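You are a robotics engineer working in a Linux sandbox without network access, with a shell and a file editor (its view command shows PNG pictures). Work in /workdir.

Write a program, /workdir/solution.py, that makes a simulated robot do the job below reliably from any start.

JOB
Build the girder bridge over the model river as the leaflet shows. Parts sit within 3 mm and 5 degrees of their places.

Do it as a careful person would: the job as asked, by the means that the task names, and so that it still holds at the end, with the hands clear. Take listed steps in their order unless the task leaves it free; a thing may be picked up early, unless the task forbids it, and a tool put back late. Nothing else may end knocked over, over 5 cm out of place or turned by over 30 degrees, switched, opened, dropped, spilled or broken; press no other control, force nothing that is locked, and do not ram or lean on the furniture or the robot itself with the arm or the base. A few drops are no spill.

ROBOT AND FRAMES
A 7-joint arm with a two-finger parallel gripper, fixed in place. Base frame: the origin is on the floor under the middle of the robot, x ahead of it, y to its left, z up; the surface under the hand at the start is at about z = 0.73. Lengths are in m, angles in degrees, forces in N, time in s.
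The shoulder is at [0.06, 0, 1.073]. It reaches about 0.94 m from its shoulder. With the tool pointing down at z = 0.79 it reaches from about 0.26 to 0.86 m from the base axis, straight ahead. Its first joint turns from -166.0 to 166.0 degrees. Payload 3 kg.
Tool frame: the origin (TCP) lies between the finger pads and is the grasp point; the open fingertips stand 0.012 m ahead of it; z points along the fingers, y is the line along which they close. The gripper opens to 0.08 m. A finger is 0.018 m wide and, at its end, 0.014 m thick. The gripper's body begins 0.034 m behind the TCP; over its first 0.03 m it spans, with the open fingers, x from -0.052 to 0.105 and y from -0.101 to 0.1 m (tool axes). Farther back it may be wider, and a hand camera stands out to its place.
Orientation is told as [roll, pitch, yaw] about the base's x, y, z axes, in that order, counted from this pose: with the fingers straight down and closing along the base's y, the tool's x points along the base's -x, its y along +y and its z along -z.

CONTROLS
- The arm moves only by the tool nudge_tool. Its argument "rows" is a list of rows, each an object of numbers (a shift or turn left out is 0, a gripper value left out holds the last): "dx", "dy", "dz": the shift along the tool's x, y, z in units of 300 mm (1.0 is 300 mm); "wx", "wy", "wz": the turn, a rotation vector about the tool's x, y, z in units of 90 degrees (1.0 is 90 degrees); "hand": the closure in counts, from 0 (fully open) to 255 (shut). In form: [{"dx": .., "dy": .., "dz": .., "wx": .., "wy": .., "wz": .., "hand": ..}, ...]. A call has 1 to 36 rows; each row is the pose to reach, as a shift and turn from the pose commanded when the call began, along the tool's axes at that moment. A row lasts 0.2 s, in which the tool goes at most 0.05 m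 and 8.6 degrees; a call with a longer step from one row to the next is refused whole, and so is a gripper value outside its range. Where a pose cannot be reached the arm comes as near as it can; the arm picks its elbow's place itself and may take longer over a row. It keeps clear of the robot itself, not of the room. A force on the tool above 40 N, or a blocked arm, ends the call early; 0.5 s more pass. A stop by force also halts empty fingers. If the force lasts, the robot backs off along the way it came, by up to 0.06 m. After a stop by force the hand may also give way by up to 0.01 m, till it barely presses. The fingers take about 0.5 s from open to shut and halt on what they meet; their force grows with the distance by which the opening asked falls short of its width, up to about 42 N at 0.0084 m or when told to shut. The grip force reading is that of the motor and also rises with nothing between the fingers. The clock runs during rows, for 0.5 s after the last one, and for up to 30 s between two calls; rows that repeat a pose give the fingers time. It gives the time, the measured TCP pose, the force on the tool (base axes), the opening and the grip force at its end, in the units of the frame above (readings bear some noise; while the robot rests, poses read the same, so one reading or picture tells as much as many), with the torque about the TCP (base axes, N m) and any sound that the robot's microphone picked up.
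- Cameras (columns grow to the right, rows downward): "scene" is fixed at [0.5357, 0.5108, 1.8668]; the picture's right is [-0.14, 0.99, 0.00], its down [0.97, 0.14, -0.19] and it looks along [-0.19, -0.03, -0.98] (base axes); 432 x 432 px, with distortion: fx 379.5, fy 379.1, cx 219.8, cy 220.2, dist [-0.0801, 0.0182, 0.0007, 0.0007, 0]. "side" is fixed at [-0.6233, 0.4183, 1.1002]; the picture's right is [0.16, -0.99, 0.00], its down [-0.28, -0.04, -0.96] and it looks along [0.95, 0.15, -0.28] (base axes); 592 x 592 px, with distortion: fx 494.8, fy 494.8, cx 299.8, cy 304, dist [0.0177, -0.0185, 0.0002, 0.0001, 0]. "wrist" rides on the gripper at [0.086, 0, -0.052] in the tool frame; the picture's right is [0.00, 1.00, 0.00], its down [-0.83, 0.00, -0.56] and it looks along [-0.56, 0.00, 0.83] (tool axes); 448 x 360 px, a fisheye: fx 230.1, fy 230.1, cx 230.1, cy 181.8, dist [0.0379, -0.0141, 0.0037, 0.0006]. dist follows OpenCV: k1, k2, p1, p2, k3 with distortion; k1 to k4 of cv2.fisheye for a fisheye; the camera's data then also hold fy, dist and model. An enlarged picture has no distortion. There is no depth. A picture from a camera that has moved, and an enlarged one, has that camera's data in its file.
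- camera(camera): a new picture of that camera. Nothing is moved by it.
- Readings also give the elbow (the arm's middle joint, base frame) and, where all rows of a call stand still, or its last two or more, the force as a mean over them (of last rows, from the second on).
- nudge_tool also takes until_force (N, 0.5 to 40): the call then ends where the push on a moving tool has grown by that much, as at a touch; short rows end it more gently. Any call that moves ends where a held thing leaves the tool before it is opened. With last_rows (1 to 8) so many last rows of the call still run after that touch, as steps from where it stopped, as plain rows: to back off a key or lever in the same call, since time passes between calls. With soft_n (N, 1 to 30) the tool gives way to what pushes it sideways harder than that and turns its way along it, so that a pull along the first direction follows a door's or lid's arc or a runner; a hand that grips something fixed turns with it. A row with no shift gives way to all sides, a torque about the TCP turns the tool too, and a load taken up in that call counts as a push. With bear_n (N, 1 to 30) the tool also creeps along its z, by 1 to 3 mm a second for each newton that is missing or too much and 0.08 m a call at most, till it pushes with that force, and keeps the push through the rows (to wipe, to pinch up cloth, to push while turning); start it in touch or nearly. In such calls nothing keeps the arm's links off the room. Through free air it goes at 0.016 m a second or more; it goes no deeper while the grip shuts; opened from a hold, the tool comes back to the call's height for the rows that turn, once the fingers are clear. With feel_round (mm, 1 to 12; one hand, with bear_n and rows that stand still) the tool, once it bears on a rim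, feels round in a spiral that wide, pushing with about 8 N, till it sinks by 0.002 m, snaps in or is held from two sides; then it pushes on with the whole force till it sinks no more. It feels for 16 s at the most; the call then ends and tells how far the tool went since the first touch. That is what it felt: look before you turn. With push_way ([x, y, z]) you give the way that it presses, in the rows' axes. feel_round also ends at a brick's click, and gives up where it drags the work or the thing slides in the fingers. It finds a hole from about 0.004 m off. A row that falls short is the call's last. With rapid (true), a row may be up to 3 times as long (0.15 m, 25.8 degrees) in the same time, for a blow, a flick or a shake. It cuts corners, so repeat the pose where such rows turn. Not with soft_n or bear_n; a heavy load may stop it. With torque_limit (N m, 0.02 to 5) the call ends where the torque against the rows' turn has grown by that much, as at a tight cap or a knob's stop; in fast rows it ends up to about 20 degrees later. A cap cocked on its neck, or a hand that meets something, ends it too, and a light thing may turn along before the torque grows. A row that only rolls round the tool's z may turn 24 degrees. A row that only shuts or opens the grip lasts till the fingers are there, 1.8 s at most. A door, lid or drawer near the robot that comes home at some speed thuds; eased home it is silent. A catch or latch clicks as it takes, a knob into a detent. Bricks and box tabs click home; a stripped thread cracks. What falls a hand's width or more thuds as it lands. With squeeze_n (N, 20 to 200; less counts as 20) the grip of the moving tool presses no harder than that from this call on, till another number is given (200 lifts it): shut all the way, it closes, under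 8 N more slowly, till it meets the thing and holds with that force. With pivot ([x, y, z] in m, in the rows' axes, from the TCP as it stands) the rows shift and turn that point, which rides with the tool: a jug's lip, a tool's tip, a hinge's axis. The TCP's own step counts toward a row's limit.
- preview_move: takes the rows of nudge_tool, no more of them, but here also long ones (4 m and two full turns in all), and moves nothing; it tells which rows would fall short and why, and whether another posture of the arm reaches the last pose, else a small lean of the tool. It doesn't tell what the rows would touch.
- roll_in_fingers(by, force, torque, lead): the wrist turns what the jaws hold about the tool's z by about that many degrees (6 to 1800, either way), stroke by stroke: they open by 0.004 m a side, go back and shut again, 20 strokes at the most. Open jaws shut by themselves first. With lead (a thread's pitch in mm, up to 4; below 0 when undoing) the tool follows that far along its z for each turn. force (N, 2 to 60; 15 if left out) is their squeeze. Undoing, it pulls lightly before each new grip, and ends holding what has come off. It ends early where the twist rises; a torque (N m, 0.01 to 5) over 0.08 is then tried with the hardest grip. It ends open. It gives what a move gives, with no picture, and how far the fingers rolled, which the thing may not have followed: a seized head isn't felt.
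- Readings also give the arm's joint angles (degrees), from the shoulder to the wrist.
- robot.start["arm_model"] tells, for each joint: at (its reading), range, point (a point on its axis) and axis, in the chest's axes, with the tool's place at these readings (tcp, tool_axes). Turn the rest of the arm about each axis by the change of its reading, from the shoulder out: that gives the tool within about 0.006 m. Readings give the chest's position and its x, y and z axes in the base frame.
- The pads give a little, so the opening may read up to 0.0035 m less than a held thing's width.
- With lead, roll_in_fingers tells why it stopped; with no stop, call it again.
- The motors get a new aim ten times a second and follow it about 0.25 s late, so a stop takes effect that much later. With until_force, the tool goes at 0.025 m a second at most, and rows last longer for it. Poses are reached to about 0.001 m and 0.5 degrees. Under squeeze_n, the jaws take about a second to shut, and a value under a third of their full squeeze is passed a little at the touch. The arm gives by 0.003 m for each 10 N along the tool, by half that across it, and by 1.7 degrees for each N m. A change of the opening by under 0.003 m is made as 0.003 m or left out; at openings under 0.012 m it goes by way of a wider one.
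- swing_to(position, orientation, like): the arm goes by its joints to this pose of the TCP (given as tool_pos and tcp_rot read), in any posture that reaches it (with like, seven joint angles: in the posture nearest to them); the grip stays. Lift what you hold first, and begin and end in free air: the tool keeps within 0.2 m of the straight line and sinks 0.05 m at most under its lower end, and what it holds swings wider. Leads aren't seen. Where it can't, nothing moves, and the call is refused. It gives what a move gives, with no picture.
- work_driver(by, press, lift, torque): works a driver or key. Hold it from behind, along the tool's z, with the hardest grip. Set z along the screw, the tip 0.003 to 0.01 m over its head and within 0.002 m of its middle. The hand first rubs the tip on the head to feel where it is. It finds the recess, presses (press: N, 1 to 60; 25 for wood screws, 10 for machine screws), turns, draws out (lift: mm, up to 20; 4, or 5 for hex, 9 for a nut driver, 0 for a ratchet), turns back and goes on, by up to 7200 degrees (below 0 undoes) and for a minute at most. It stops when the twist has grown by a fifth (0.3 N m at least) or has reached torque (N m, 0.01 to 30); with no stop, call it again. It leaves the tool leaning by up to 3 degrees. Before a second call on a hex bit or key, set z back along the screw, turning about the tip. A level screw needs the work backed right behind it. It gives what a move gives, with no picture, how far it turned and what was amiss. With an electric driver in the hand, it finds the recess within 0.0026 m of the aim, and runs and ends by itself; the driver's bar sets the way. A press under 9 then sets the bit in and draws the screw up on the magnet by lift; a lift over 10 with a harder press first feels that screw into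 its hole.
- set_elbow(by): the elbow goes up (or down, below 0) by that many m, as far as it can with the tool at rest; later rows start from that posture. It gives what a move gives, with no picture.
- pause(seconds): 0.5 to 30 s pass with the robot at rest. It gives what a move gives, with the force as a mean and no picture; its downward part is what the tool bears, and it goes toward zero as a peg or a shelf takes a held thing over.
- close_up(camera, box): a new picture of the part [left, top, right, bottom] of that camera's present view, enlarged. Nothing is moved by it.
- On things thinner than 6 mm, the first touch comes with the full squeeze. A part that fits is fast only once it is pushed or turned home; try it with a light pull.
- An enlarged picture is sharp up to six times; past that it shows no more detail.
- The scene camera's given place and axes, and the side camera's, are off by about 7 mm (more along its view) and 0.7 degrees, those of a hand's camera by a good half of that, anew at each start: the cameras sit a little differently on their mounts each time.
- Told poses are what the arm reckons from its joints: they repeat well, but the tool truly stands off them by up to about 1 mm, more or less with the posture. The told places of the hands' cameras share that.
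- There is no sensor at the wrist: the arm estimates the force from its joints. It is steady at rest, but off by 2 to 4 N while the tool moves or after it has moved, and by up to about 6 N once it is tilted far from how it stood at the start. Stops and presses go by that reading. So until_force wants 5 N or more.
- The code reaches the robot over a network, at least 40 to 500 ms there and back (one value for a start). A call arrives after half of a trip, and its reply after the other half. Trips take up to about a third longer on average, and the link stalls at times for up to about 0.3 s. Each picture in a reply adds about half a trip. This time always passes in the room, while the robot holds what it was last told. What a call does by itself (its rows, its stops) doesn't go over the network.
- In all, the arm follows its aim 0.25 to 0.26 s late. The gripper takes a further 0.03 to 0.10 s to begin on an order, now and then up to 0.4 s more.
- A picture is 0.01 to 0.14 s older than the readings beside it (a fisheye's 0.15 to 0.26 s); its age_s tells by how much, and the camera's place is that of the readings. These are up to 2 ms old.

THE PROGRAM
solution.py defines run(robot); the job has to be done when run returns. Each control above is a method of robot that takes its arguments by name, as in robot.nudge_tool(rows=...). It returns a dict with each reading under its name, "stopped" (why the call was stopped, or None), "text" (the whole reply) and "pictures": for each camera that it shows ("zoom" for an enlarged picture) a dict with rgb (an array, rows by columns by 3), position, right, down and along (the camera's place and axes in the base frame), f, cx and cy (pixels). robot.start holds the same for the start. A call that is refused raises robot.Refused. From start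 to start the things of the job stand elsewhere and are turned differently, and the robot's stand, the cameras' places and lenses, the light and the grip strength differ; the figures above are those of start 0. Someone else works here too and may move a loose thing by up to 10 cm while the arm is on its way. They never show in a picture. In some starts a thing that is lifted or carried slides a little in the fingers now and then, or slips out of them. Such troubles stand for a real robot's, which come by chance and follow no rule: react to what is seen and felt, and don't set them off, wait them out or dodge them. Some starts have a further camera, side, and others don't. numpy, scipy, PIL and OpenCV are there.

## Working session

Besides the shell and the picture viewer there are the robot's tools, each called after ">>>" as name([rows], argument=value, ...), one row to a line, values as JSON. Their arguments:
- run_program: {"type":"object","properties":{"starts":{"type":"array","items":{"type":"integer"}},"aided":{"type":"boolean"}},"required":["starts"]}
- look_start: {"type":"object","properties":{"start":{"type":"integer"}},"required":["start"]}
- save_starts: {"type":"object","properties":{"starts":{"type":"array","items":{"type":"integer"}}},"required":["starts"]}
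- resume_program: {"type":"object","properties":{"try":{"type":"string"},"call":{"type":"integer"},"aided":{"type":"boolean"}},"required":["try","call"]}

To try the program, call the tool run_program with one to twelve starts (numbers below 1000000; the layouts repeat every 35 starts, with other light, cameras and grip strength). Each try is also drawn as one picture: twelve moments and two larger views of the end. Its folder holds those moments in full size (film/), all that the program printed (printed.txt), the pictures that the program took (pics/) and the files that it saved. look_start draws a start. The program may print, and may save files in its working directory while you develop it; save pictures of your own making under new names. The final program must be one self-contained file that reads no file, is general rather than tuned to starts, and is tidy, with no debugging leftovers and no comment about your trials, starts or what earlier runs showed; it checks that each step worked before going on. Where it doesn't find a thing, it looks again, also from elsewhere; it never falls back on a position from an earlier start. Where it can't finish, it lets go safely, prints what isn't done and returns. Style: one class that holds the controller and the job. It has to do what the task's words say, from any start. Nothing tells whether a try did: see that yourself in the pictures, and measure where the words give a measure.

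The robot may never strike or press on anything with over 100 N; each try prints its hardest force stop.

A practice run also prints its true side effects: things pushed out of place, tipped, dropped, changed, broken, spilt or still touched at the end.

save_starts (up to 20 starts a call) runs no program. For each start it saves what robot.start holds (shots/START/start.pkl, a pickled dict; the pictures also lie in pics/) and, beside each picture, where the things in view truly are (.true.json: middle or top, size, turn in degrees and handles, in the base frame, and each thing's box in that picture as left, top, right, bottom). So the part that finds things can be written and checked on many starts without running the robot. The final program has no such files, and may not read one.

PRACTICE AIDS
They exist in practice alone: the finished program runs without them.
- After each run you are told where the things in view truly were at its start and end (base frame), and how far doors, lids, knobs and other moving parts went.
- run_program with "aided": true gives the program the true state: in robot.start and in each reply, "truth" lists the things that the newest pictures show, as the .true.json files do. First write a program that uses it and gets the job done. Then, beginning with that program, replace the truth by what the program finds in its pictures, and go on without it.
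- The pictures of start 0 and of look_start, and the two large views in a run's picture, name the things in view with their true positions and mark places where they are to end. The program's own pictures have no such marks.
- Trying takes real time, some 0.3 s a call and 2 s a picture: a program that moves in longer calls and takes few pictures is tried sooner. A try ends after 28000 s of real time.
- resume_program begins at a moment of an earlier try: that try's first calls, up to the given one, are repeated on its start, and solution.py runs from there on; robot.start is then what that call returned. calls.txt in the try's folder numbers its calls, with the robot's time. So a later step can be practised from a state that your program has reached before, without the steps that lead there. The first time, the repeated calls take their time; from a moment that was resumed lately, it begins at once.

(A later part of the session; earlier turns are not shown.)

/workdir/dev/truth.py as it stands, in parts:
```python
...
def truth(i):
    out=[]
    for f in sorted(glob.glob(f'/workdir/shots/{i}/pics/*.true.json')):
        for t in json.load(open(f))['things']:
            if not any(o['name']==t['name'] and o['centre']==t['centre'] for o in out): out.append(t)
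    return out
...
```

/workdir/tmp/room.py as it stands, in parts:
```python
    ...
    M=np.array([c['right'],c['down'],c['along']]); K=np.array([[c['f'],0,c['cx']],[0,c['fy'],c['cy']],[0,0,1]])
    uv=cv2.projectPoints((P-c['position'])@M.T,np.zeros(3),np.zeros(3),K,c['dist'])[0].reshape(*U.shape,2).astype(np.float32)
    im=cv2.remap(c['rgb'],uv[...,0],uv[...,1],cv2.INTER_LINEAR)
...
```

```bash
mkdir -p /workdir/src; cd /workdir; cat > src/a_head.py <<'E'
"""Builds the girder bridge: piers, caps, girders, cross beams, track and railings.

Every thing is known by its shape. The wrist camera finds it by fitting the shape's
edges to pictures; the same shapes keep the hand clear of what stands around.
Lengths are in mm and angles in degrees, except where the robot is spoken to.
"""
from itertools import product
from types import SimpleNamespace as Record

import cv2
import numpy as np
from scipy.spatial.transform import Rotation

TABLE = 730.0
SHOULDER = np.array([60.0, 0.0, 1073.0])
X, Y, Z = np.eye(3)


# ---------------------------------------------------------------- poses

def frame(place=(0, 0, 0), axes=np.eye(3)):
    pose = np.eye(4)
    pose[:3, :3], pose[:3, 3] = axes, place
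    return pose


def shift(x=0.0, y=0.0, z=0.0):
    return frame((x, y, z))


def turn(axis, degrees=1.0):
    vector = np.multiply(axis, degrees, dtype=float)
    return frame(axes=Rotation.from_rotvec(vector, degrees=True).as_matrix())


def inv(pose):
    return np.linalg.inv(pose)


def apply(pose, points):
    return points @ pose[:3, :3].T + pose[:3, 3]


def step_of(pose):
    """The shift and the rotation vector that make up a pose."""
    return np.r_[pose[:3, 3], Rotation.from_matrix(pose[:3, :3]).as_rotvec(degrees=True)]


def pose_of(step):
    return frame(step[:3]) @ turn(step[3:])


def gap(first, second):
    """The distance and the angle between two poses."""
    step = step_of(inv(first) @ second)
    return np.linalg.norm(step[:3]), np.linalg.norm(step[3:])


def heading(vector):
    return np.degrees(np.arctan2(vector[1], vector[0]))


def wrap(degrees):
    return (degrees + 180) % 360 - 180


def unit(vectors):
    return vectors / (np.linalg.norm(vectors, axis=-1, keepdims=True) + 1e-12)


E
cat > src/b_shapes.py <<'E'
# ---------------------------------------------------------------- shapes

def block(x, y, z, chamfer=0.0, skin=True):
    """A box. A single number spans both sides; the chamfer is on top, or below if negative."""
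    spans = [(-s, s) if np.isscalar(s) else s for s in (x, y, z)]
    low, high = np.array(spans, float).T
    return Record(low=low, high=high, chamfer=chamfer, skin=skin)


def mirrored(*blocks):
    """The blocks with their mirror images in x and y."""
    found = {}
    for b, sx, sy in product(blocks, (1, -1), (1, -1)):
        ends = np.sort([b.low * (sx, sy, 1), b.high * (sx, sy, 1)], axis=0)
        found[tuple(ends.flat)] = block(*ends.T, b.chamfer, b.skin)
    return list(found.values())


def planes_of(b):
    """Rows (n, d) such that n.p <= d inside the block."""
    up, end = (1, b.high[2]) if b.chamfer >= 0 else (-1, -b.low[2])
    rows = [np.r_[s * axis, max(s * axis @ b.low, s * axis @ b.high)]
            for axis, s in product((X, Y, Z), (1, -1))]
    rows += [(row + (0, 0, up, end - abs(b.chamfer))) / 2 ** 0.5 for row in rows[:4]]
    return np.array(rows)


def edges_of(b):
    cut = abs(b.chamfer)
    levels = [(b.low[2], 0), (b.high[2], 0)]
    if b.chamfer > 0:
        levels[1:] = [(b.high[2] - cut, 0), (b.high[2], cut)]
    elif b.chamfer < 0:
        levels[:1] = [(b.low[2], cut), (b.low[2] + cut, 0)]
    rings = []
    for z, inset in levels:
        (x0, y0), (x1, y1) = b.low[:2] + inset, b.high[:2] - inset
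        rings.append(np.array([(x0, y0, z), (x1, y0, z), (x1, y1, z), (x0, y1, z)]))
    edges = [pair for ring in rings for pair in zip(ring, np.roll(ring, 1, axis=0))]
    return edges + [pair for lower, upper in zip(rings, rings[1:]) for pair in zip(lower, upper)]


def inside(planes, points):
    return (points @ planes[..., :3].transpose(0, 2, 1) <= planes[:, None, :, 3]).all(2).any(0)


def make_shape(name, blocks, tint=None, spacing=3.0, holes=()):
    """Samples a union of blocks: points on its edges, and points on its coloured faces."""
    planes = np.array([planes_of(b) for b in blocks])
    points, ways = [], []
    for start, end in (edge for b in blocks for edge in edges_of(b)):
        length = np.linalg.norm(end - start)
        count = int(np.ceil(length / spacing)) if length > 3 else 0
        points += [start + (end - start) * (k + 0.5) / count for k in range(count)]
        ways += [(end - start) / length] * count
    points, first = np.unique(np.round(points, 3), axis=0, return_index=True)
    ways = np.array(ways)[first]
    across = unit(np.cross(ways, (0.3, 0.5, 0.7)))
    around = np.array([inside(planes, points + 0.2 * (np.cos(a) * across + np.sin(a) * np.cross(ways, across)))
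                       for a in np.arange(24) * np.pi / 12]).sum(0)
    crease = (abs(around - 12) > 1) & (around < 23)
    points, ways = list(points[crease]), list(ways[crease])
    for (x, z, radius), side, angle in product(holes, (1, -1), np.arange(12) * np.pi / 6):
        points.append((side * x + radius * np.cos(angle), radius * np.sin(angle), z))
        ways.append((-np.sin(angle), np.cos(angle), 0))
    skin, normals = [], []
    for b, axis, side in product(blocks, range(3), (0, 1)):
        if b.skin:
            counts = np.ceil((b.high - b.low) / (4 * spacing)).astype(int)
            shares = [[side] if k == axis else (np.arange(counts[k]) + 0.5) / counts[k] for k in range(3)]
            for share in product(*shares):
                skin.append(b.low + (b.high - b.low) * share)
                normals.append(np.eye(3)[axis] * (2 * side - 1))
    skin, normals = np.array(skin), np.array(normals)
    bare = ~inside(planes, skin + 0.2 * normals)
    low, high = np.min([b.low for b in blocks], 0), np.max([b.high for b in blocks], 0)
    return Record(name=name, blocks=blocks, planes=planes, tint=tint, points=np.array(points),
                  ways=np.array(ways), skin=skin[bare], normals=normals[bare], low=low, high=high,
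                  middle=(low + high) / 2, corners=np.array(list(product(*zip(low, high)))))


# A tint is the range of log(red / green) and of log(blue / green) that a thing's faces show.
GREEN = (-0.8, -0.1), (-2.0, -0.35)
RED = (0.7, 3.0), (-0.7, 0.4)
BLUE = (-0.9, -0.08), (0.0, 0.9)
GREY = (-0.1, 0.14), (-0.28, 0.1)
CREAM = (-0.03, 0.14), (-0.6, -0.12)
WOOD = (0.06, 0.5), (-0.9, -0.22)
BROWN = (0.05, 0.7), (-0.7, 0.05)

# Each part lies along its x, is gripped across its y and has its lowest point at z = 0.
BASE = make_shape('base', mirrored(
    block((60, 145), 65, (0, 15)), block(60, 65, (0, 15), skin=False),
    block((63.5, 68.5), 45.5, (15, 24), 1.8, False), block((101.5, 106.5), 45.5, (15, 24), 1.8, False),
    block((63.5, 106.5), (40.5, 45.5), (15, 24), 1.8, False)), GREEN, 6)
PIER = make_shape('pier', mirrored(
    block(40, 16, (0, 46)), block((10.2, 15.8), 2.8, (46, 55), skin=False)), GREY)
CAP = make_shape('cap', mirrored(
    block(45, 19, (0, 10)), block((22.5, 26.5), 14, (10, 17), 1.3), block((33.5, 37.5), 14, (10, 17), 1.3)),
    CREAM, holes=[(13, 10, 3.4)])
GIRDER = make_shape('girder', mirrored(
    block(115, 3, (6, 30)), block((104.5, 114), 3, (0, 6), -2), block(25.5, 3, (30, 38), 1.4),
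    block((38.5, 89.5), 3, (30, 38), 1.4), block((102.5, 115), 3, (30, 38), 1.4)), RED)
BEAM = make_shape('cross beam', mirrored(
    block(26.5, 6, (0, 5)), block(36, 6, (5, 14)), block((33.5, 36), 6, (0, 5)),
    block((29.5, 36), 6, (14, 20), 1.3), block((36, 52), 6, (0, 20))), BLUE, holes=[(45, 20, 2.8)])
TRACK = make_shape('track', mirrored(
    block(115, 29, (5, 9), skin=False), block((102.5, 111.5), 22, (0, 5), -2, False),
    block(115, (16, 18), (12, 17.5), skin=False),
    *[block((x - 4.5, x + 4.5), 27, (9, 12)) for x in range(0, 109, 18)]), BROWN, 6)
RAILING = make_shape('railing', mirrored(
    block((94, 98), 2, (0, 10)), block(102, 3, (10, 16)), block(102, 2.5, (34, 38)), block(22, 2.5, (16, 34)),
    block((22, 98), 1.2, (24, 26.4)), *[block((x - 2, x + 2), 2, (16, 34)) for x in (48, 74, 100)]), GREY)
BOARD = make_shape('board', [
    block(125, 155, (0, 8)), block(125, (149, 155), (8, 26)),
    *mirrored(block((86, 106), (-8, 8), (8, 17)))][:2], WOOD, 8)


E
cat > src/c_vision.py <<'E'
# ---------------------------------------------------------------- seeing

OPPONENT = np.array([[0.33, 0.34, 0.33], [1.2, -1.2, 0], [0.5, 0.5, -1.0]], np.float32)


def make_view(picture):
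    """A pinhole picture with its camera, its colour slopes and its tints."""
    axes = Rotation.from_matrix(np.array([picture[k] for k in ('right', 'down', 'along')]).T).as_matrix()
    rgb = picture['rgb'].astype(np.float32)
    fine, soft = (cv2.GaussianBlur(rgb, (0, 0), s) for s in (0.7, 2.0))
    logs = np.log(cv2.GaussianBlur(rgb, (0, 0), 1.0) + 8)
    told = frame(np.multiply(picture['position'], 1000), axes)
    return Record(told=told, camera=told, f=picture['f'], centre=np.array([picture['cx'], picture['cy']]),
                  size=rgb.shape[0], rgb=rgb, light=soft + 14, tints=logs[..., ::2] - logs[..., 1:2],
                  du=cv2.Sobel(fine, -1, 1, 0) / 8, dv=cv2.Sobel(fine, -1, 0, 1) / 8, hand=[])


def project(view, points):
    """Pixels and depths of points given in the base frame."""
    local = (points - view.camera[:3, 3]) @ view.camera[:3, :3]
    depth = np.maximum(local[..., 2], 1.0)
    return local[..., :2] / depth[..., None] * view.f + view.centre, depth


def sample(image, pixels):
    grid = pixels.reshape(len(pixels), -1, 2).astype(np.float32)
    values = cv2.remap(image, grid, None, cv2.INTER_LINEAR, borderMode=cv2.BORDER_CONSTANT)
    return values.reshape(pixels.shape[:-1] + image.shape[2:])


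def hidden(points, eye, things):
    """Which points lie behind one of the things, (shape, pose) pairs, as seen from the eye."""
    covered = np.zeros(len(points), bool)
    for shape, pose in things:
        local, source = apply(inv(pose), points), apply(inv(pose), eye)
        rays = unit(local - source)
        to_middle = shape.middle - source
        aside = np.linalg.norm(np.cross(rays, to_middle), axis=1)
        near = np.flatnonzero(~covered & (aside < np.linalg.norm(shape.high - shape.middle)))
        normals, bounds = shape.planes[..., :3].reshape(-1, 3), shape.planes[..., 3].ravel() - 0.08
        rate = normals @ (source - local[near]).T + 1e-9
        reach = ((bounds[:, None] - normals @ local[near].T) / rate).reshape(len(shape.planes), 10, -1)
        entering = rate.reshape(reach.shape) < 0
        enter, leave = np.where(entering, reach, 0).max(1), np.where(entering, 1, reach).min(1)
        covered[near] = (enter < leave).any(0)
    return covered


def in_sight(view, points, things):
    pixels, depth = project(view, points)
    seen = (depth > 20) & (pixels > 3).all(1) & (pixels < view.size - 4).all(1)
    seen[seen] = ~hidden(points[seen], view.camera[:3, 3], things + view.hand)
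    return seen


def likeness(tints, tint):
    """1 where the colour lies in the tint's range, fading to 0 outside it."""
    low, high = np.array(tint, np.float32).T
    outside = np.maximum(np.maximum(low - tints, tints - high), 0)
    return np.exp(-(outside ** 2).sum(-1) / 0.06 ** 2)


def evidence(contrast):
    return contrast ** 2 / (contrast ** 2 + 0.05 ** 2)


def find_edges(view, pixels, normals, spread):
    """Looks along the normals for edges; gives the likely offset to one, and the belief in it."""
    pitch = 0.5 if spread < 3 else 1.0
    count = int((2.5 * spread + 1) / pitch) + 1
    offsets = np.arange(-count, count + 1) * pitch
    lines = pixels[:, None] + offsets[:, None] * normals[:, None]
    du, dv, light = (sample(image, lines) for image in (view.du, view.dv, view.light))
    nu, nv = normals.T[..., None, None].astype(np.float32)
    across, along = du * nu + dv * nv, dv * nu - du * nv
    height = np.linalg.norm(across @ OPPONENT.T, axis=2)
    before, here, after = height[:, :-2], height[:, 1:-1], height[:, 2:]
    peak = (here > before) & (here >= after)
    place = offsets[1:-1] + peak * pitch * 0.5 * (before - after) / np.minimum(before + after - 2 * here, -1e-6)
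    contrast = [np.linalg.norm(slope / (light + 1) @ OPPONENT.T, axis=2)[:, 1:-1] for slope in (across, along)]
    weight = peak * evidence(np.maximum(contrast[0] - contrast[1], 0)) * np.exp(-0.5 * (place / spread) ** 2)
    total = weight.sum(1)
    return (weight ** 2 * place).sum(1) / ((weight ** 2).sum(1) + 1e-9), np.minimum(total, weight.max(1))


def visible_edges(view, shape, pose, others):
    points, ways = apply(pose, shape.points), shape.ways @ pose[:3, :3].T
    sideways = np.linalg.norm(np.cross(ways, unit(points - view.camera[:3, 3])), axis=1) > 0.2
    return np.flatnonzero(sideways & in_sight(view, points, [(shape, pose), *others]))


def edge_equations(view, points, ways, about, spread):
    """Pixel offsets of edge points, their weights, and how they change with a step of the
    thing (along the axes of the pose 'about') and with a step of the camera."""
    pixels, depth = project(view, points)
    normals = unit((project(view, points + 0.1 * ways)[0] - pixels) @ [[0, 1], [-1, 0]])
    width = np.clip(spread * view.f / np.median(depth), 1.0, 14.0)
    offsets, belief = find_edges(view, pixels, normals, width)
    lean = -((pixels - view.centre) * normals).sum(1, keepdims=True)
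    slope = np.hstack([view.f * normals, lean]) / depth[:, None] @ view.camera[:3, :3].T
    rates = []
    for pose in (about, view.camera):
        twist = np.radians(np.cross(points - pose[:3, 3], slope))
        rates.append(np.hstack([slope @ pose[:3, :3], twist @ pose[:3, :3]]))
    return offsets, belief, width, np.hstack([rates[0], -rates[1]])


def fit(shape, pose, views, doubt, spread=3.0, axes=None, others=(), start=None, mount_doubt=None):
    """Moves a shape from 'start' until its edges lie on those of the pictures.

    'pose' is where it is expected and 'doubt' by how much that may be off (three shifts and
    three turns along 'axes', the base's if left out). 'spread' is how far off the start may
    be. With 'mount_doubt', the camera's place on the hand is corrected in the same fit.
    """
    about = frame(apply(pose, shape.middle)) if axes is None else axes
    mount = inv(views[0].told) @ views[0].camera
    stiffness = np.r_[doubt, mount_doubt if mount_doubt else [1e-6] * 6] ** -2.0
    state = np.zeros(12)
    if start is not None:
        state[:6] = step_of(inv(about) @ start @ inv(pose) @ about)
    spreads = np.r_[np.geomspace(spread, 0.3, max(2, int(2.5 * np.log2(spread / 0.3)))), 0.3, 0.3]
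    for turn_number, spread in enumerate(spreads):
        moved = about @ pose_of(state[:6])
        now = moved @ inv(about) @ pose
        if turn_number in (0, len(spreads) // 2):
            chosen = [visible_edges(view, shape, now, others) for view in views]
        matrix, vector, beliefs = np.diag(stiffness), -stiffness * state, [np.zeros(1)]
        for view, index in zip(views, chosen):
            if mount_doubt:
                view.camera = view.told @ mount @ pose_of(state[6:])
            if len(index):
                offsets, belief, width, rates = edge_equations(
                    view, apply(now, shape.points[index]), shape.ways[index] @ now[:3, :3].T,
                    frame(moved[:3, 3], about[:3, :3]), spread)
                weights = belief * min(1, 80 / len(index)) / (0.25 + 0.15 * width ** 2)
                matrix += rates.T * weights @ rates
                vector += rates.T @ (weights * offsets)
                beliefs.append(belief)
        state += np.linalg.solve(matrix, vector)
    beliefs = np.concatenate(beliefs)
    return Record(shape=shape, pose=about @ pose_of(state[:6]) @ inv(about) @ pose, match=beliefs.mean(),
                  count=len(beliefs), strain=stiffness[:6] @ state[:6] ** 2, mount=mount @ pose_of(state[6:]))


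def colour_match(view, shape, pose, others=()):
    """How well the faces that look up show the shape's tint."""
    points = apply(pose, shape.skin[shape.normals @ pose[2, :3] > 0.5])
    points = points[in_sight(view, points, [(shape, pose), *others])]
    if not len(points):
        return 0.0
    return likeness(sample(view.tints, project(view, points)[0]), shape.tint).mean()


def resting(shape, up, height=TABLE):
    """The pose in which a shape lies on a level top with its axis 'up' upward, its middle over the origin."""
    axis = np.cross(up, Z)
    tipped = turn(axis, 90) if axis.any() else turn(X, 0 if up[2] > 0 else 180)
    corners = apply(tipped, shape.corners)
    return shift(*-corners.mean(0)[:2], height - corners[:, 2].min()) @ tipped


def plan_maps(view, grid, level):
    """The picture laid out on a level plane: edge evidence in eight directions, and tints."""
    cell = grid[0, 1, 0] - grid[0, 0, 0]
    fine = cv2.resize(grid, None, fx=2, fy=2, interpolation=cv2.INTER_LINEAR)
    pixels = project(view, np.dstack([fine, np.full(fine.shape[:2], level)]))[0]
    light = sample(view.light, pixels) + 1
    du, dv = (sample(image, pixels) / light @ OPPONENT.T for image in (view.du, view.dv))
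    east, north = (np.gradient(pixels, axis=k).astype(np.float32) for k in (1, 0))
    edges = []
    for angle in np.arange(8) * np.pi / 8:
        way = unit(np.float32(np.cos(angle)) * east + np.float32(np.sin(angle)) * north)
        along, across = du * way[..., :1] + dv * way[..., 1:], dv * way[..., :1] - du * way[..., 1:]
        contrast = np.sqrt((across ** 2).sum(2)) - np.sqrt((along ** 2).sum(2))
        strong = cv2.dilate(evidence(np.maximum(contrast, 0)), np.ones((3, 3)))
        edges.append(cv2.GaussianBlur(strong, (0, 0), 1.0)[::2, ::2].copy())
    return edges, sample(view.tints, pixels[::2, ::2])


def sweep(view, shape, rests, centre, reach, cell, count):
    """Tries the shape at every place and heading around a centre; gives the likeliest poses."""
    margin = int(np.linalg.norm(shape.high - shape.middle) / cell) + 2
    size = 2 * int(reach / cell) + 1
    line = (np.arange(size + 2 * margin) - size // 2 - margin) * float(cell)
    grid = np.stack(np.meshgrid(centre[0] + line, centre[1] + line), axis=2)
    maps, found = {}, []
    for rest in rests:
        points, ways = apply(rest, shape.points), shape.ways @ rest[:3, :3].T
        top = ~hidden(points + 0.3 * Z * 0, np.array([0, 0, TABLE + 250]), [(shape, rest)]) & (abs(ways[:, 2]) < 0.1)
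        points, ways = points[top], ways[top]
        skin = apply(rest, shape.skin[shape.normals @ rest[2, :3] > 0.5])
        pick = np.random.default_rng(0).permutation
        index, skin = pick(len(points))[:90], skin[pick(len(skin))[:24]]
        points, ways = np.vstack([points[index], skin]), ways[index]
        levels = np.round((points[:, 2] - points[:, 2].max()) / (8 * cell)) * 8 * cell + points[:, 2].max() - cell
        for level in set(levels) - set(maps):
            edges, tints = plan_maps(view, grid, level)
            maps[level] = edges + [likeness(tints, shape.tint) * 0.4 * len(ways) / len(skin)]
        best, best_yaw = np.zeros((2, size, size), np.float32)
        symmetric = abs(rest[2, 2]) > 0.99 and np.allclose(shape.middle[:2], 0)
        for yaw in np.arange(0, 180 if symmetric else 360, 180 / round(1.1 * margin)):
            cells = np.round(apply(turn(Z, yaw), points)[:, :2] / cell).astype(int) + margin
            layers = np.r_[np.round((heading(ways.T) + yaw) / 22.5).astype(int) % 8, [8] * len(skin)]
            total = np.zeros((size, size), np.float32)
            for (i, j), level, layer in zip(cells, levels, layers):
                total += maps[level][layer][j:j + size, i:i + size]
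            best_yaw[total > best] = yaw
            np.maximum(best, total, out=best)
        for _ in range(count):
            j, i = np.unravel_index(best.argmax(), best.shape)
            pose = shift(*grid[j + margin, i + margin]) @ turn(Z, best_yaw[j, i]) @ rest
            found.append((best[j, i] / len(ways), pose))
            cv2.circle(best, (int(i), int(j)), max(4, margin // 4), 0, -1)
    return sorted(found, key=lambda entry: -entry[0])


E
cat > dev/vis.py <<'E'
import sys,pickle,cv2,numpy as np,time,glob
def load(*parts):
    g={}
    exec(compile(''.join(open(f).read() for f in sorted(glob.glob('/workdir/src/*.py')) if not parts or f.split('/')[-1][0] in parts),'bridge','exec'),g); return g
def draw(G,view,things,scale=2,others=(),gam=1.0):
    im=cv2.resize((255*(view.rgb/255)**gam).astype(np.uint8)[:,:,::-1],None,fx=scale,fy=scale,interpolation=cv2.INTER_CUBIC)
    for t in things:
        shape,pose=t[:2]; col=t[3] if len(t)>3 else (0,255,0)
        idx=G['visible_edges'](view,shape,pose,others)
        uv=(G['project'](view,G['apply'](pose,shape.points[idx]))[0]+.5)*scale-.5
        for u in uv: cv2.circle(im,(int(round(u[0]*8)),int(round(u[1]*8))),6,col,-1,cv2.LINE_AA,3)
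        if len(t)>2 and len(uv): cv2.putText(im,t[2],tuple(int(v) for v in uv.mean(0)),0,.45,(255,0,255),1,cv2.LINE_AA)
    return im
def tile(ims,cols,out):
    H=max(i.shape[0] for i in ims); W=max(i.shape[1] for i in ims); M=np.zeros(((len(ims)+cols-1)//cols*H,cols*W,3),np.uint8)
    for k,i in enumerate(ims): r,c=divmod(k,cols); M[r*H:r*H+i.shape[0],c*W:c*W+i.shape[1]]=i
    cv2.imwrite(out,M)
E
cat > tmp/v1.py <<'E'
import sys; sys.path.insert(0,'dev')
from vis import *
t=time.time(); G=load(); globals().update({k:v for k,v in G.items() if not k.startswith('__')}); print('load',time.time()-t)
for s in (BASE,PIER,CAP,GIRDER,BEAM,TRACK,RAILING,BOARD): print(s.name,len(s.blocks),len(s.points),len(s.skin))
S=pickle.load(open('runs/005_start1/shots.pkl','rb'))
he,objs=pickle.load(open('tmp/cal1.pkl','rb')); M=pose_of(np.r_[he[:3]*1000,np.degrees(he[3:])])
def V(i):
    v=make_view(S[i]['pic']); v.camera=v.told@M; return v
ims=[]
for sh,ids,p in ((BEAM,[1,4,7],(248,527,738,71)),(CAP,[9,11,14],(141,592,738,44)),(PIER,[16,19],(218,664,738,45)),(BASE,[21,22,25],(442,447,730,42))):
    for i in ids:
        v=V(i); t=time.time(); f=fit(sh,shift(*p[:3])@turn(Z,p[3]),[v],[10,10,4,4,4,10]); 
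        print(sh.name,i,step_of(f.pose).round(2),round(f.match,2),f.count,round(colour_match(v,sh,f.pose),2),round(time.time()-t,3))
        ims.append(draw(G,v,[(sh,f.pose)],1))
    f=fit(sh,shift(*p[:3])@turn(Z,p[3]),[V(i) for i in ids],[10,10,4,4,4,10]); print('  all',step_of(f.pose).round(2),round(f.match,2))
tile(ims,4,'tmp/a.png')
E
python tmp/v1.py
```

```text
load 0.28377842903137207
base 11 884 124
pier 3 272 120
cap 5 508 132
girder 8 638 183
cross beam 8 324 79
track 18 1212 117
railing 13 1082 250
board 2 364 222
cross beam 1 [ 2.4894e+02  5.2726e+02  7.3828e+02 -7.3000e-01 -3.6000e-01  7.0930e+01] 0.72 218 1.0 0.012
cross beam 4 [ 2.4920e+02  5.2701e+02  7.3815e+02 -2.9000e-01 -1.5000e-01  7.0830e+01] 0.68 229 1.0 0.011
cross beam 7 [2.4894e+02 5.2782e+02 7.3819e+02 1.0000e-02 1.4000e-01 7.0890e+01] 0.86 168 1.0 0.011
  all [ 2.4887e+02  5.2728e+02  7.3844e+02 -4.2000e-01 -6.0000e-02  7.0880e+01] 0.71
cap 9 [ 1.4160e+02  5.9194e+02  7.3811e+02 -2.8000e-01 -1.0000e-01  4.3880e+01] 0.66 343 0.91 0.016
cap 11 [1.4129e+02 5.9246e+02 7.3783e+02 5.0000e-02 1.7000e-01 4.3820e+01] 0.54 376 1.0 0.017
cap 14 [ 1.4170e+02  5.9203e+02  7.3846e+02 -8.0000e-02 -0.0000e+00  4.3880e+01] 0.71 291 1.0 0.015
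  all [1.4161e+02 5.9201e+02 7.3835e+02 1.6000e-01 2.6000e-01 4.3890e+01] 0.59
pier 16 [2.1861e+02 6.6374e+02 7.3837e+02 1.2000e-01 1.2000e-01 4.5060e+01] 0.72 174 1.0 0.01
pier 19 [ 2.1888e+02  6.6383e+02  7.3859e+02  3.0000e-02 -4.5000e-01  4.5080e+01] 0.76 152 1.0 0.009
  all [ 2.1866e+02  6.6369e+02  7.3832e+02 -7.0000e-02 -0.0000e+00  4.5090e+01] 0.73
base 21 [ 4.4243e+02  4.4653e+02  7.2991e+02  0.0000e+00 -1.2000e-01  4.1410e+01] 0.59 617 1.0 0.019
base 22 [4.4245e+02 4.4671e+02 7.3015e+02 6.5000e-01 3.5000e-01 4.1240e+01] 0.65 288 1.0 0.013
base 25 [ 4.4266e+02  4.4687e+02  7.3016e+02 -8.0000e-02  1.0000e-02  4.1370e+01] 0.61 328 1.0 0.015
  all [ 4.4247e+02  4.4673e+02  7.3019e+02 -3.0000e-02  9.0000e-02  4.1360e+01] 0.6
```

View /workdir/tmp/a.png

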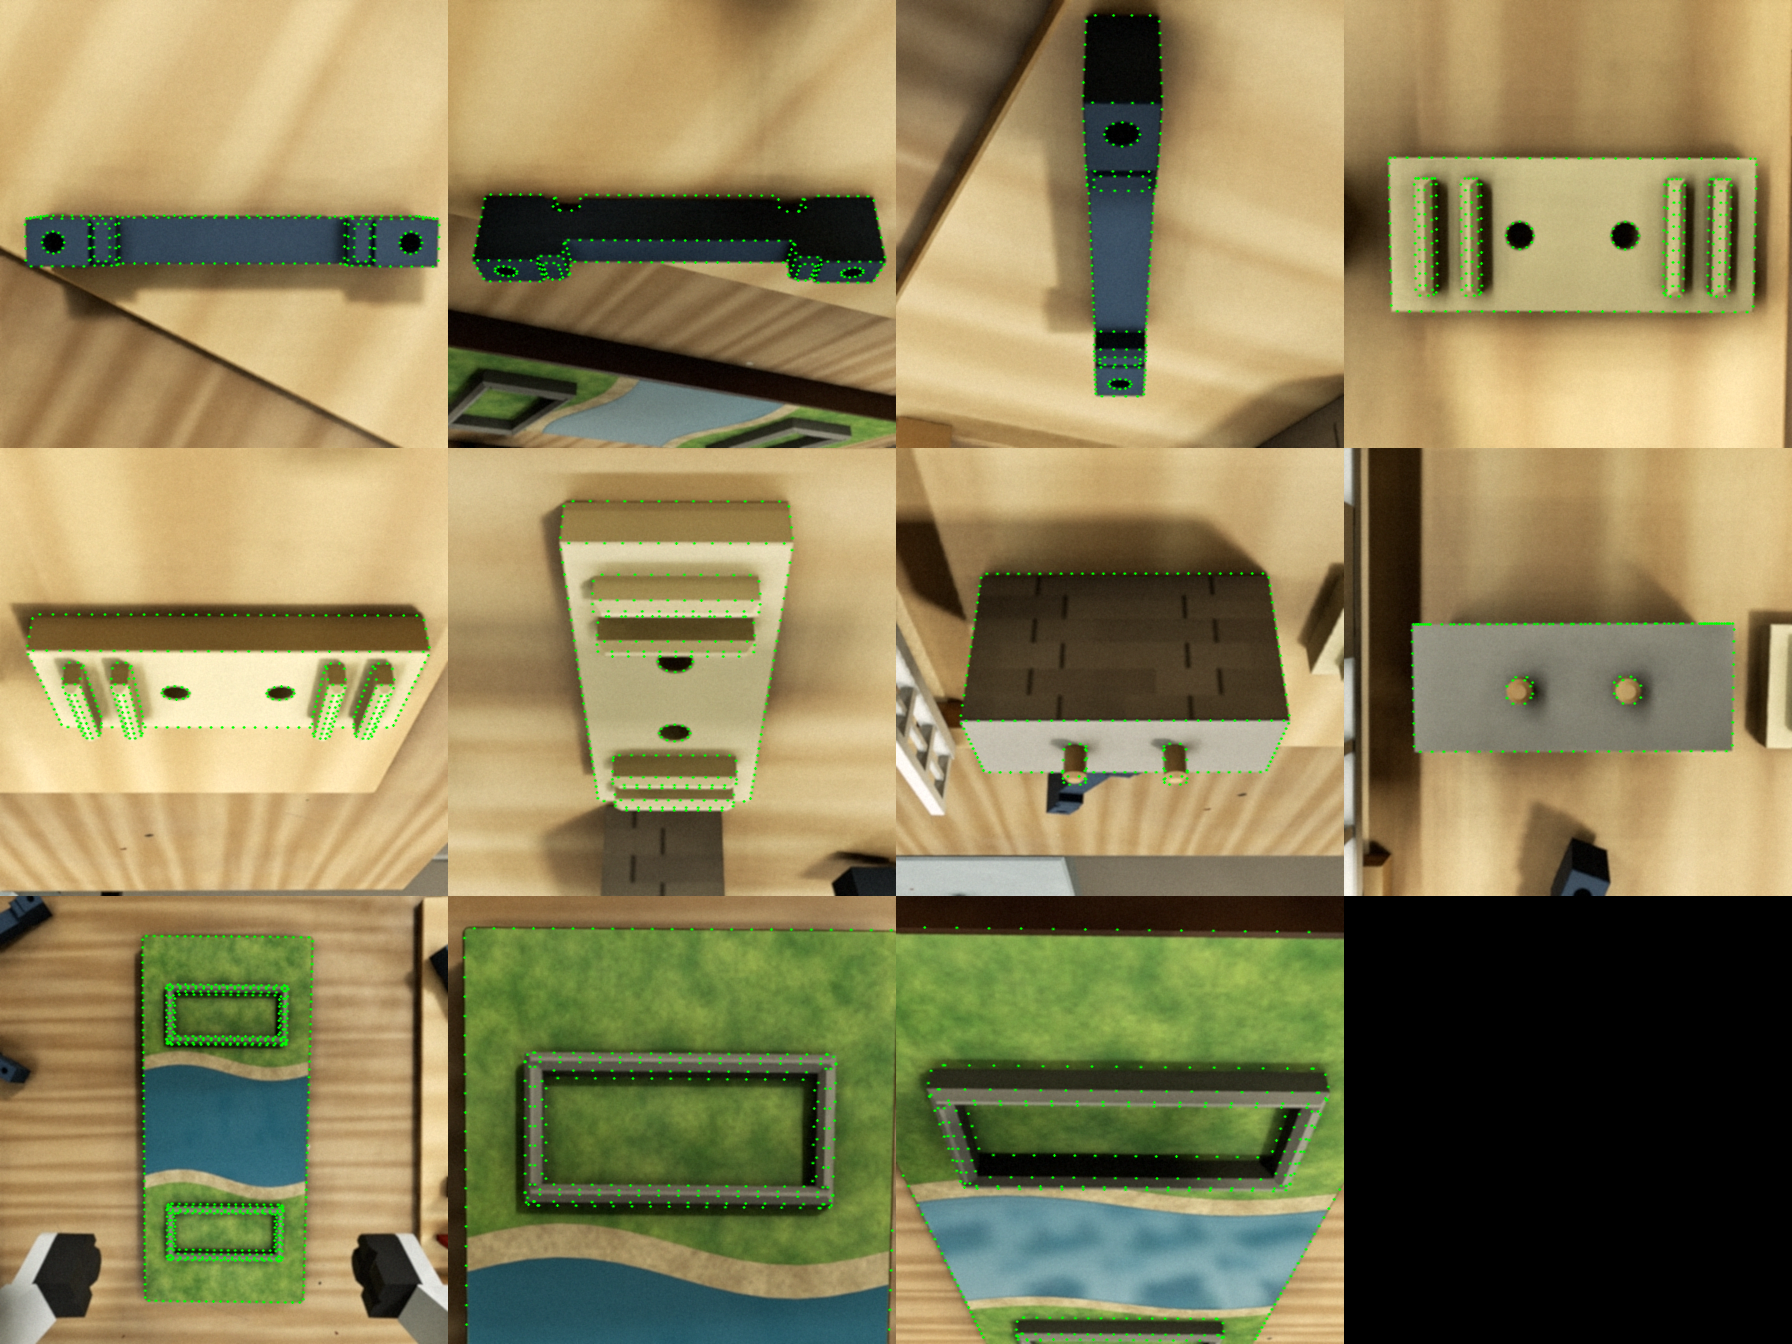

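```bash
cd /workdir; cat > tmp/v2.py <<'E'
import sys; sys.path.insert(0,'dev')
from vis import *; from truth import truth
np.set_printoptions(suppress=True,linewidth=160)
G=load(); globals().update({k:v for k,v in G.items() if not k.startswith('__')})
for t in truth(1):
    if t['name'].split()[-1] in('girder','railing','deck','board'): print(t['name'],t['centre'],t['yaw'],t['size'])
S=pickle.load(open('runs/005_start1/shots.pkl','rb')); S6=pickle.load(open('runs/006_start1/shots.pkl','rb'))
he,objs=pickle.load(open('tmp/cal1.pkl','rb')); M=pose_of(np.r_[he[:3]*1000,np.degrees(he[3:])])
def V(s):
    v=make_view(s['pic']); v.camera=v.told@M; return v
ims=[]
def near(name,v):
    c=v.camera[:3,3]+v.camera[:3,2]*(750-v.camera[2,3])/v.camera[2,2]
    t=min([t for t in truth(1) if name in t['name'] and 'board' not in t['name']],key=lambda t:np.linalg.norm(np.array(t['centre'])*1000-c)); return t
for sh,name,ss in ((TRACK,'track',[S[27],S[30],S[31],S6[18]]),(RAILING,'railing',[S[34],S[35],S[44],S6[11]]),(GIRDER,'girder',[S[40],S[41],S6[4],S6[5]])):
    for s in ss:
        v=V(s); t=near(name,v); p=shift(t['centre'][0]*1000,t['centre'][1]*1000,738.5)@turn(Z,t['yaw'])
        f=fit(sh,p,[v],[10,10,4,4,4,10]); 
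        print(sh.name,s['tag'],step_of(f.pose).round(2),round(f.match,2),f.count,round(colour_match(v,sh,f.pose),2))
        ims.append(draw(G,v,[(sh,f.pose)],1,gam=.7))
tile(ims,4,'tmp/a.png')
E
python tmp/v2.py
```

```text
plate girder [0.315, 0.72, 0.757] -46.0 [0.23, 0.006, 0.038]
bridge railing [0.285, 0.691, 0.758] -46.0 [0.204, 0.006, 0.038]
plate girder [0.749, 0.292, 0.757] -48.0 [0.23, 0.006, 0.038]
bridge railing [0.718, 0.264, 0.758] -48.0 [0.204, 0.006, 0.038]
track deck [0.669, 0.221, 0.747] -48.0 [0.23, 0.058, 0.018]
bridge parts board [0.232, 0.639, 0.743] -46.0 [0.25, 0.31, 0.026]
track track_top [670.67 219.95 738.03   0.38   0.25 -48.46] 0.69 742 1.0
track track_side [670.52 220.27 738.19  -1.36   0.92 -48.08] 0.53 602 1.0
track track_side [677.51 223.03 734.59  -0.12  -1.04 -50.19] 0.51 198 1.0
track track_over [669.82 221.17 738.56   0.13   0.23 -48.56] 0.6 629 1.0
railing rail_side [719.14 263.95 739.48   1.11  -0.51 -48.5 ] 0.63 690 1.0
railing rail_side [718.98 263.97 739.3    0.39  -0.17 -48.5 ] 0.7 239 1.0
railing rail_end [718.47 263.47 740.12  -0.38  -0.7  -48.63] 0.55 173 1.0
railing rail_over [285.47 691.06 741.11  -0.35  -1.06 -46.13] 0.89 213 1.0
girder gird_side [750.61 291.98 737.95   0.86  -0.67 -48.58] 0.66 466 1.0
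girder gird_side [751.36 292.   736.99   0.13  -0.51 -48.78] 0.69 155 1.0
girder girder_over [315.69 720.14 738.19   0.24  -0.09 -46.16] 0.62 313 0.95
girder girder_down [315.32 720.22 737.92  -0.03  -0.28 -46.19] 0.61 225 1.0
```

View /workdir/tmp/a.png

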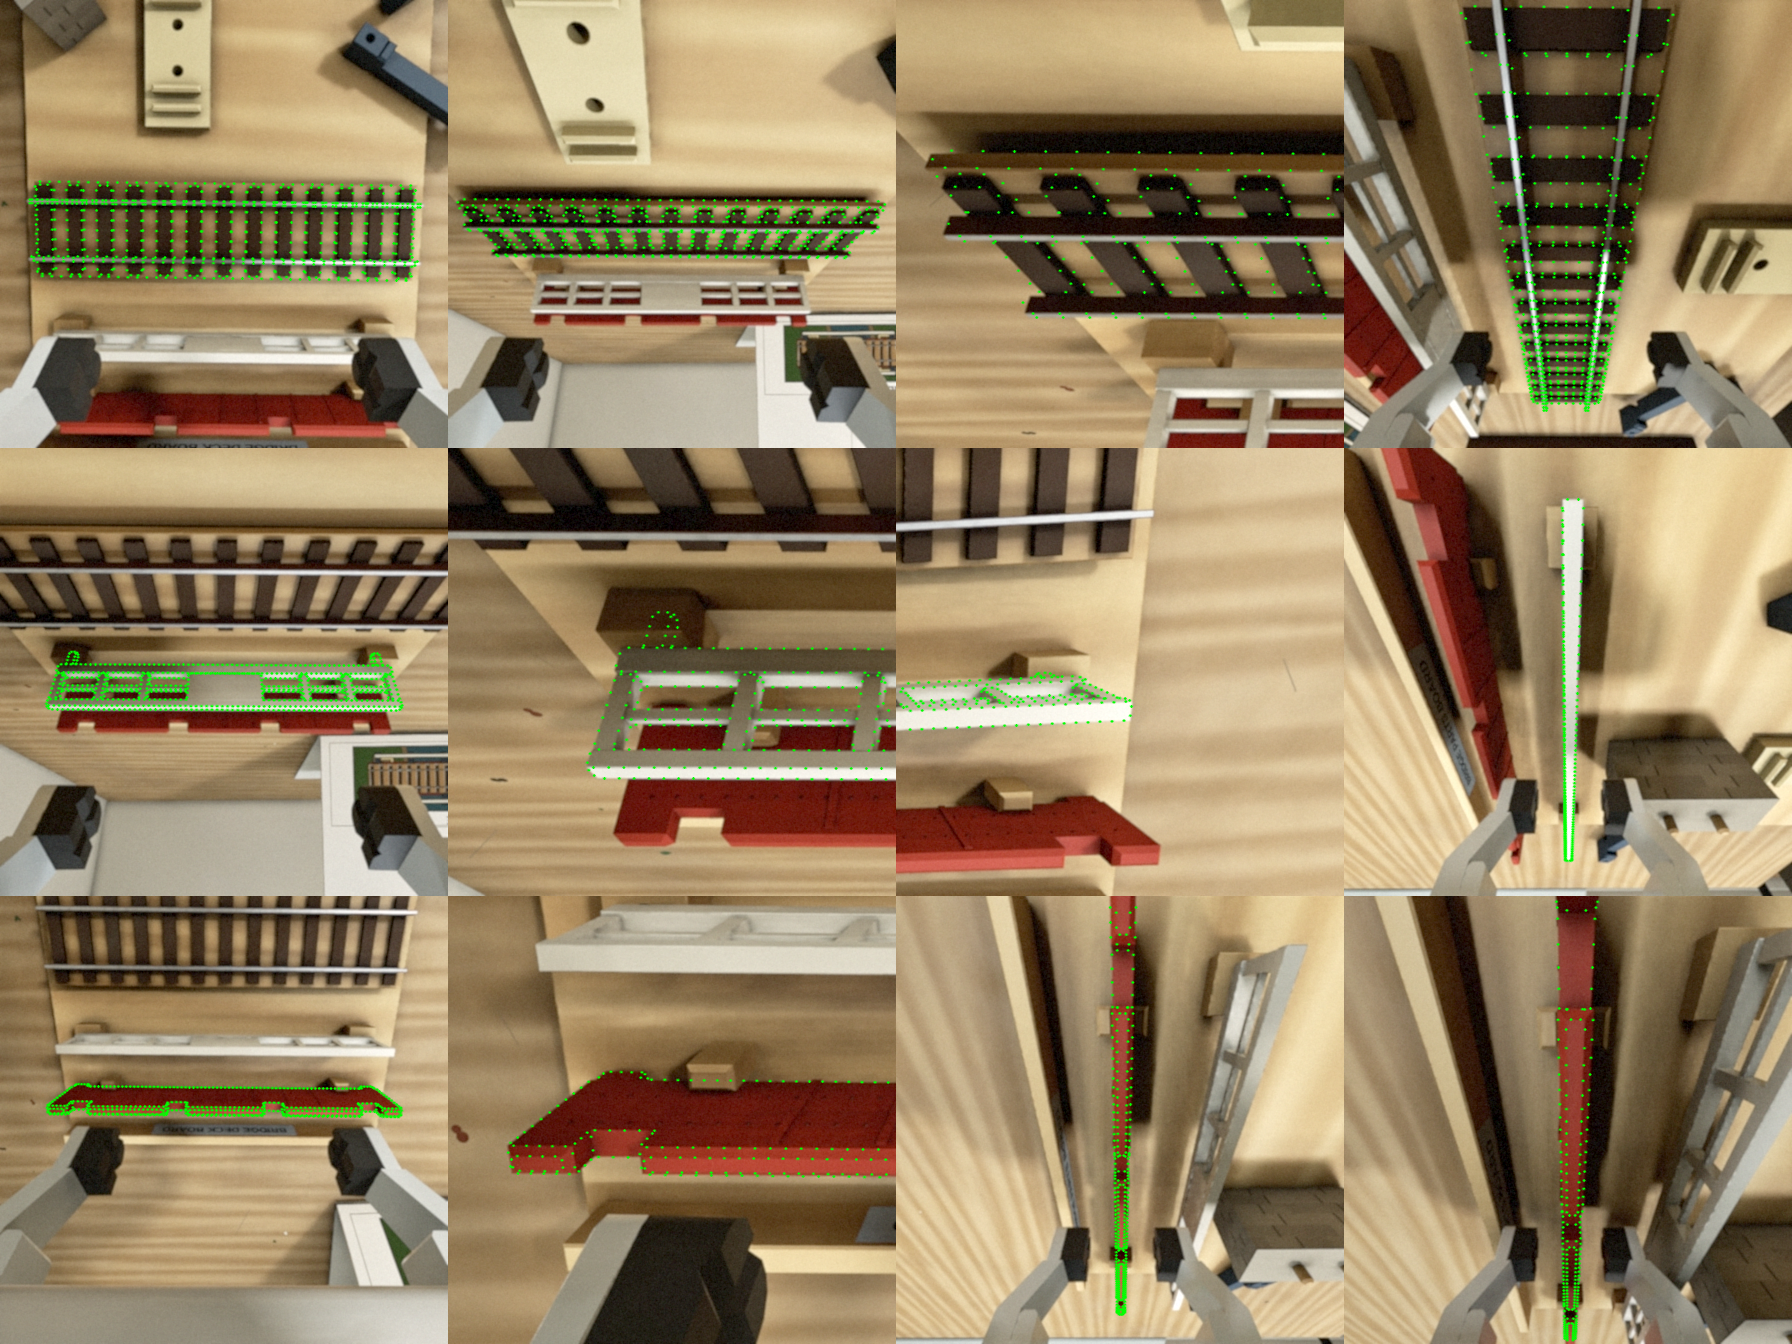

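```bash
cd /workdir; python - <<'E'
import re
s=open('src/b_shapes.py').read()
i=s.index("BOARD = make_shape")
s=s[:i]+'''BOARD = make_shape('board', [
    block(125, 155, (0, 8)), block(125, (149, 155), (8, 26)),
    *[block((x - 10, x + 10), (66, 82), (8, 19)) for x in (-96, 96)],
    *[block((x - 5, x + 5), (y - 3, y + 3), (8, 24)) for x in (-80, 80) for y in (109.5, 122.5)]], WOOD, 8)


'''
open('src/b_shapes.py','w').write(s)
E
cat > tmp/v3.py <<'E'
import sys; sys.path.insert(0,'dev')
from vis import *; from truth import truth
np.set_printoptions(suppress=True,linewidth=160)
G=load(); globals().update({k:v for k,v in G.items() if not k.startswith('__')})
S=pickle.load(open('runs/005_start1/shots.pkl','rb')); S6=pickle.load(open('runs/006_start1/shots.pkl','rb'))
he,objs=pickle.load(open('tmp/cal1.pkl','rb')); M=pose_of(np.r_[he[:3]*1000,np.degrees(he[3:])])
def V(s):
    v=make_view(s['pic']); v.camera=v.told@M; return v
BOARD.points=None
B=make_shape('b',BOARD.blocks,WOOD,1.5)
R=shift(718.98,263.97,730)@turn(Z,-48.5)@shift(0,-74,0); L=shift(285.47,691.06,730)@turn(Z,-46.15)@shift(0,-74,0)
ims=[draw(G,V(s),[(B,p)],1.3,gam=.7) for s,p in ((S[35],R),(S[41],R),(S[44],R),(S[40],R),(S6[4],L),(S6[11],L))]
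tile(ims,3,'tmp/a.png')
E
python tmp/v3.py
```

```text
(no output)
```

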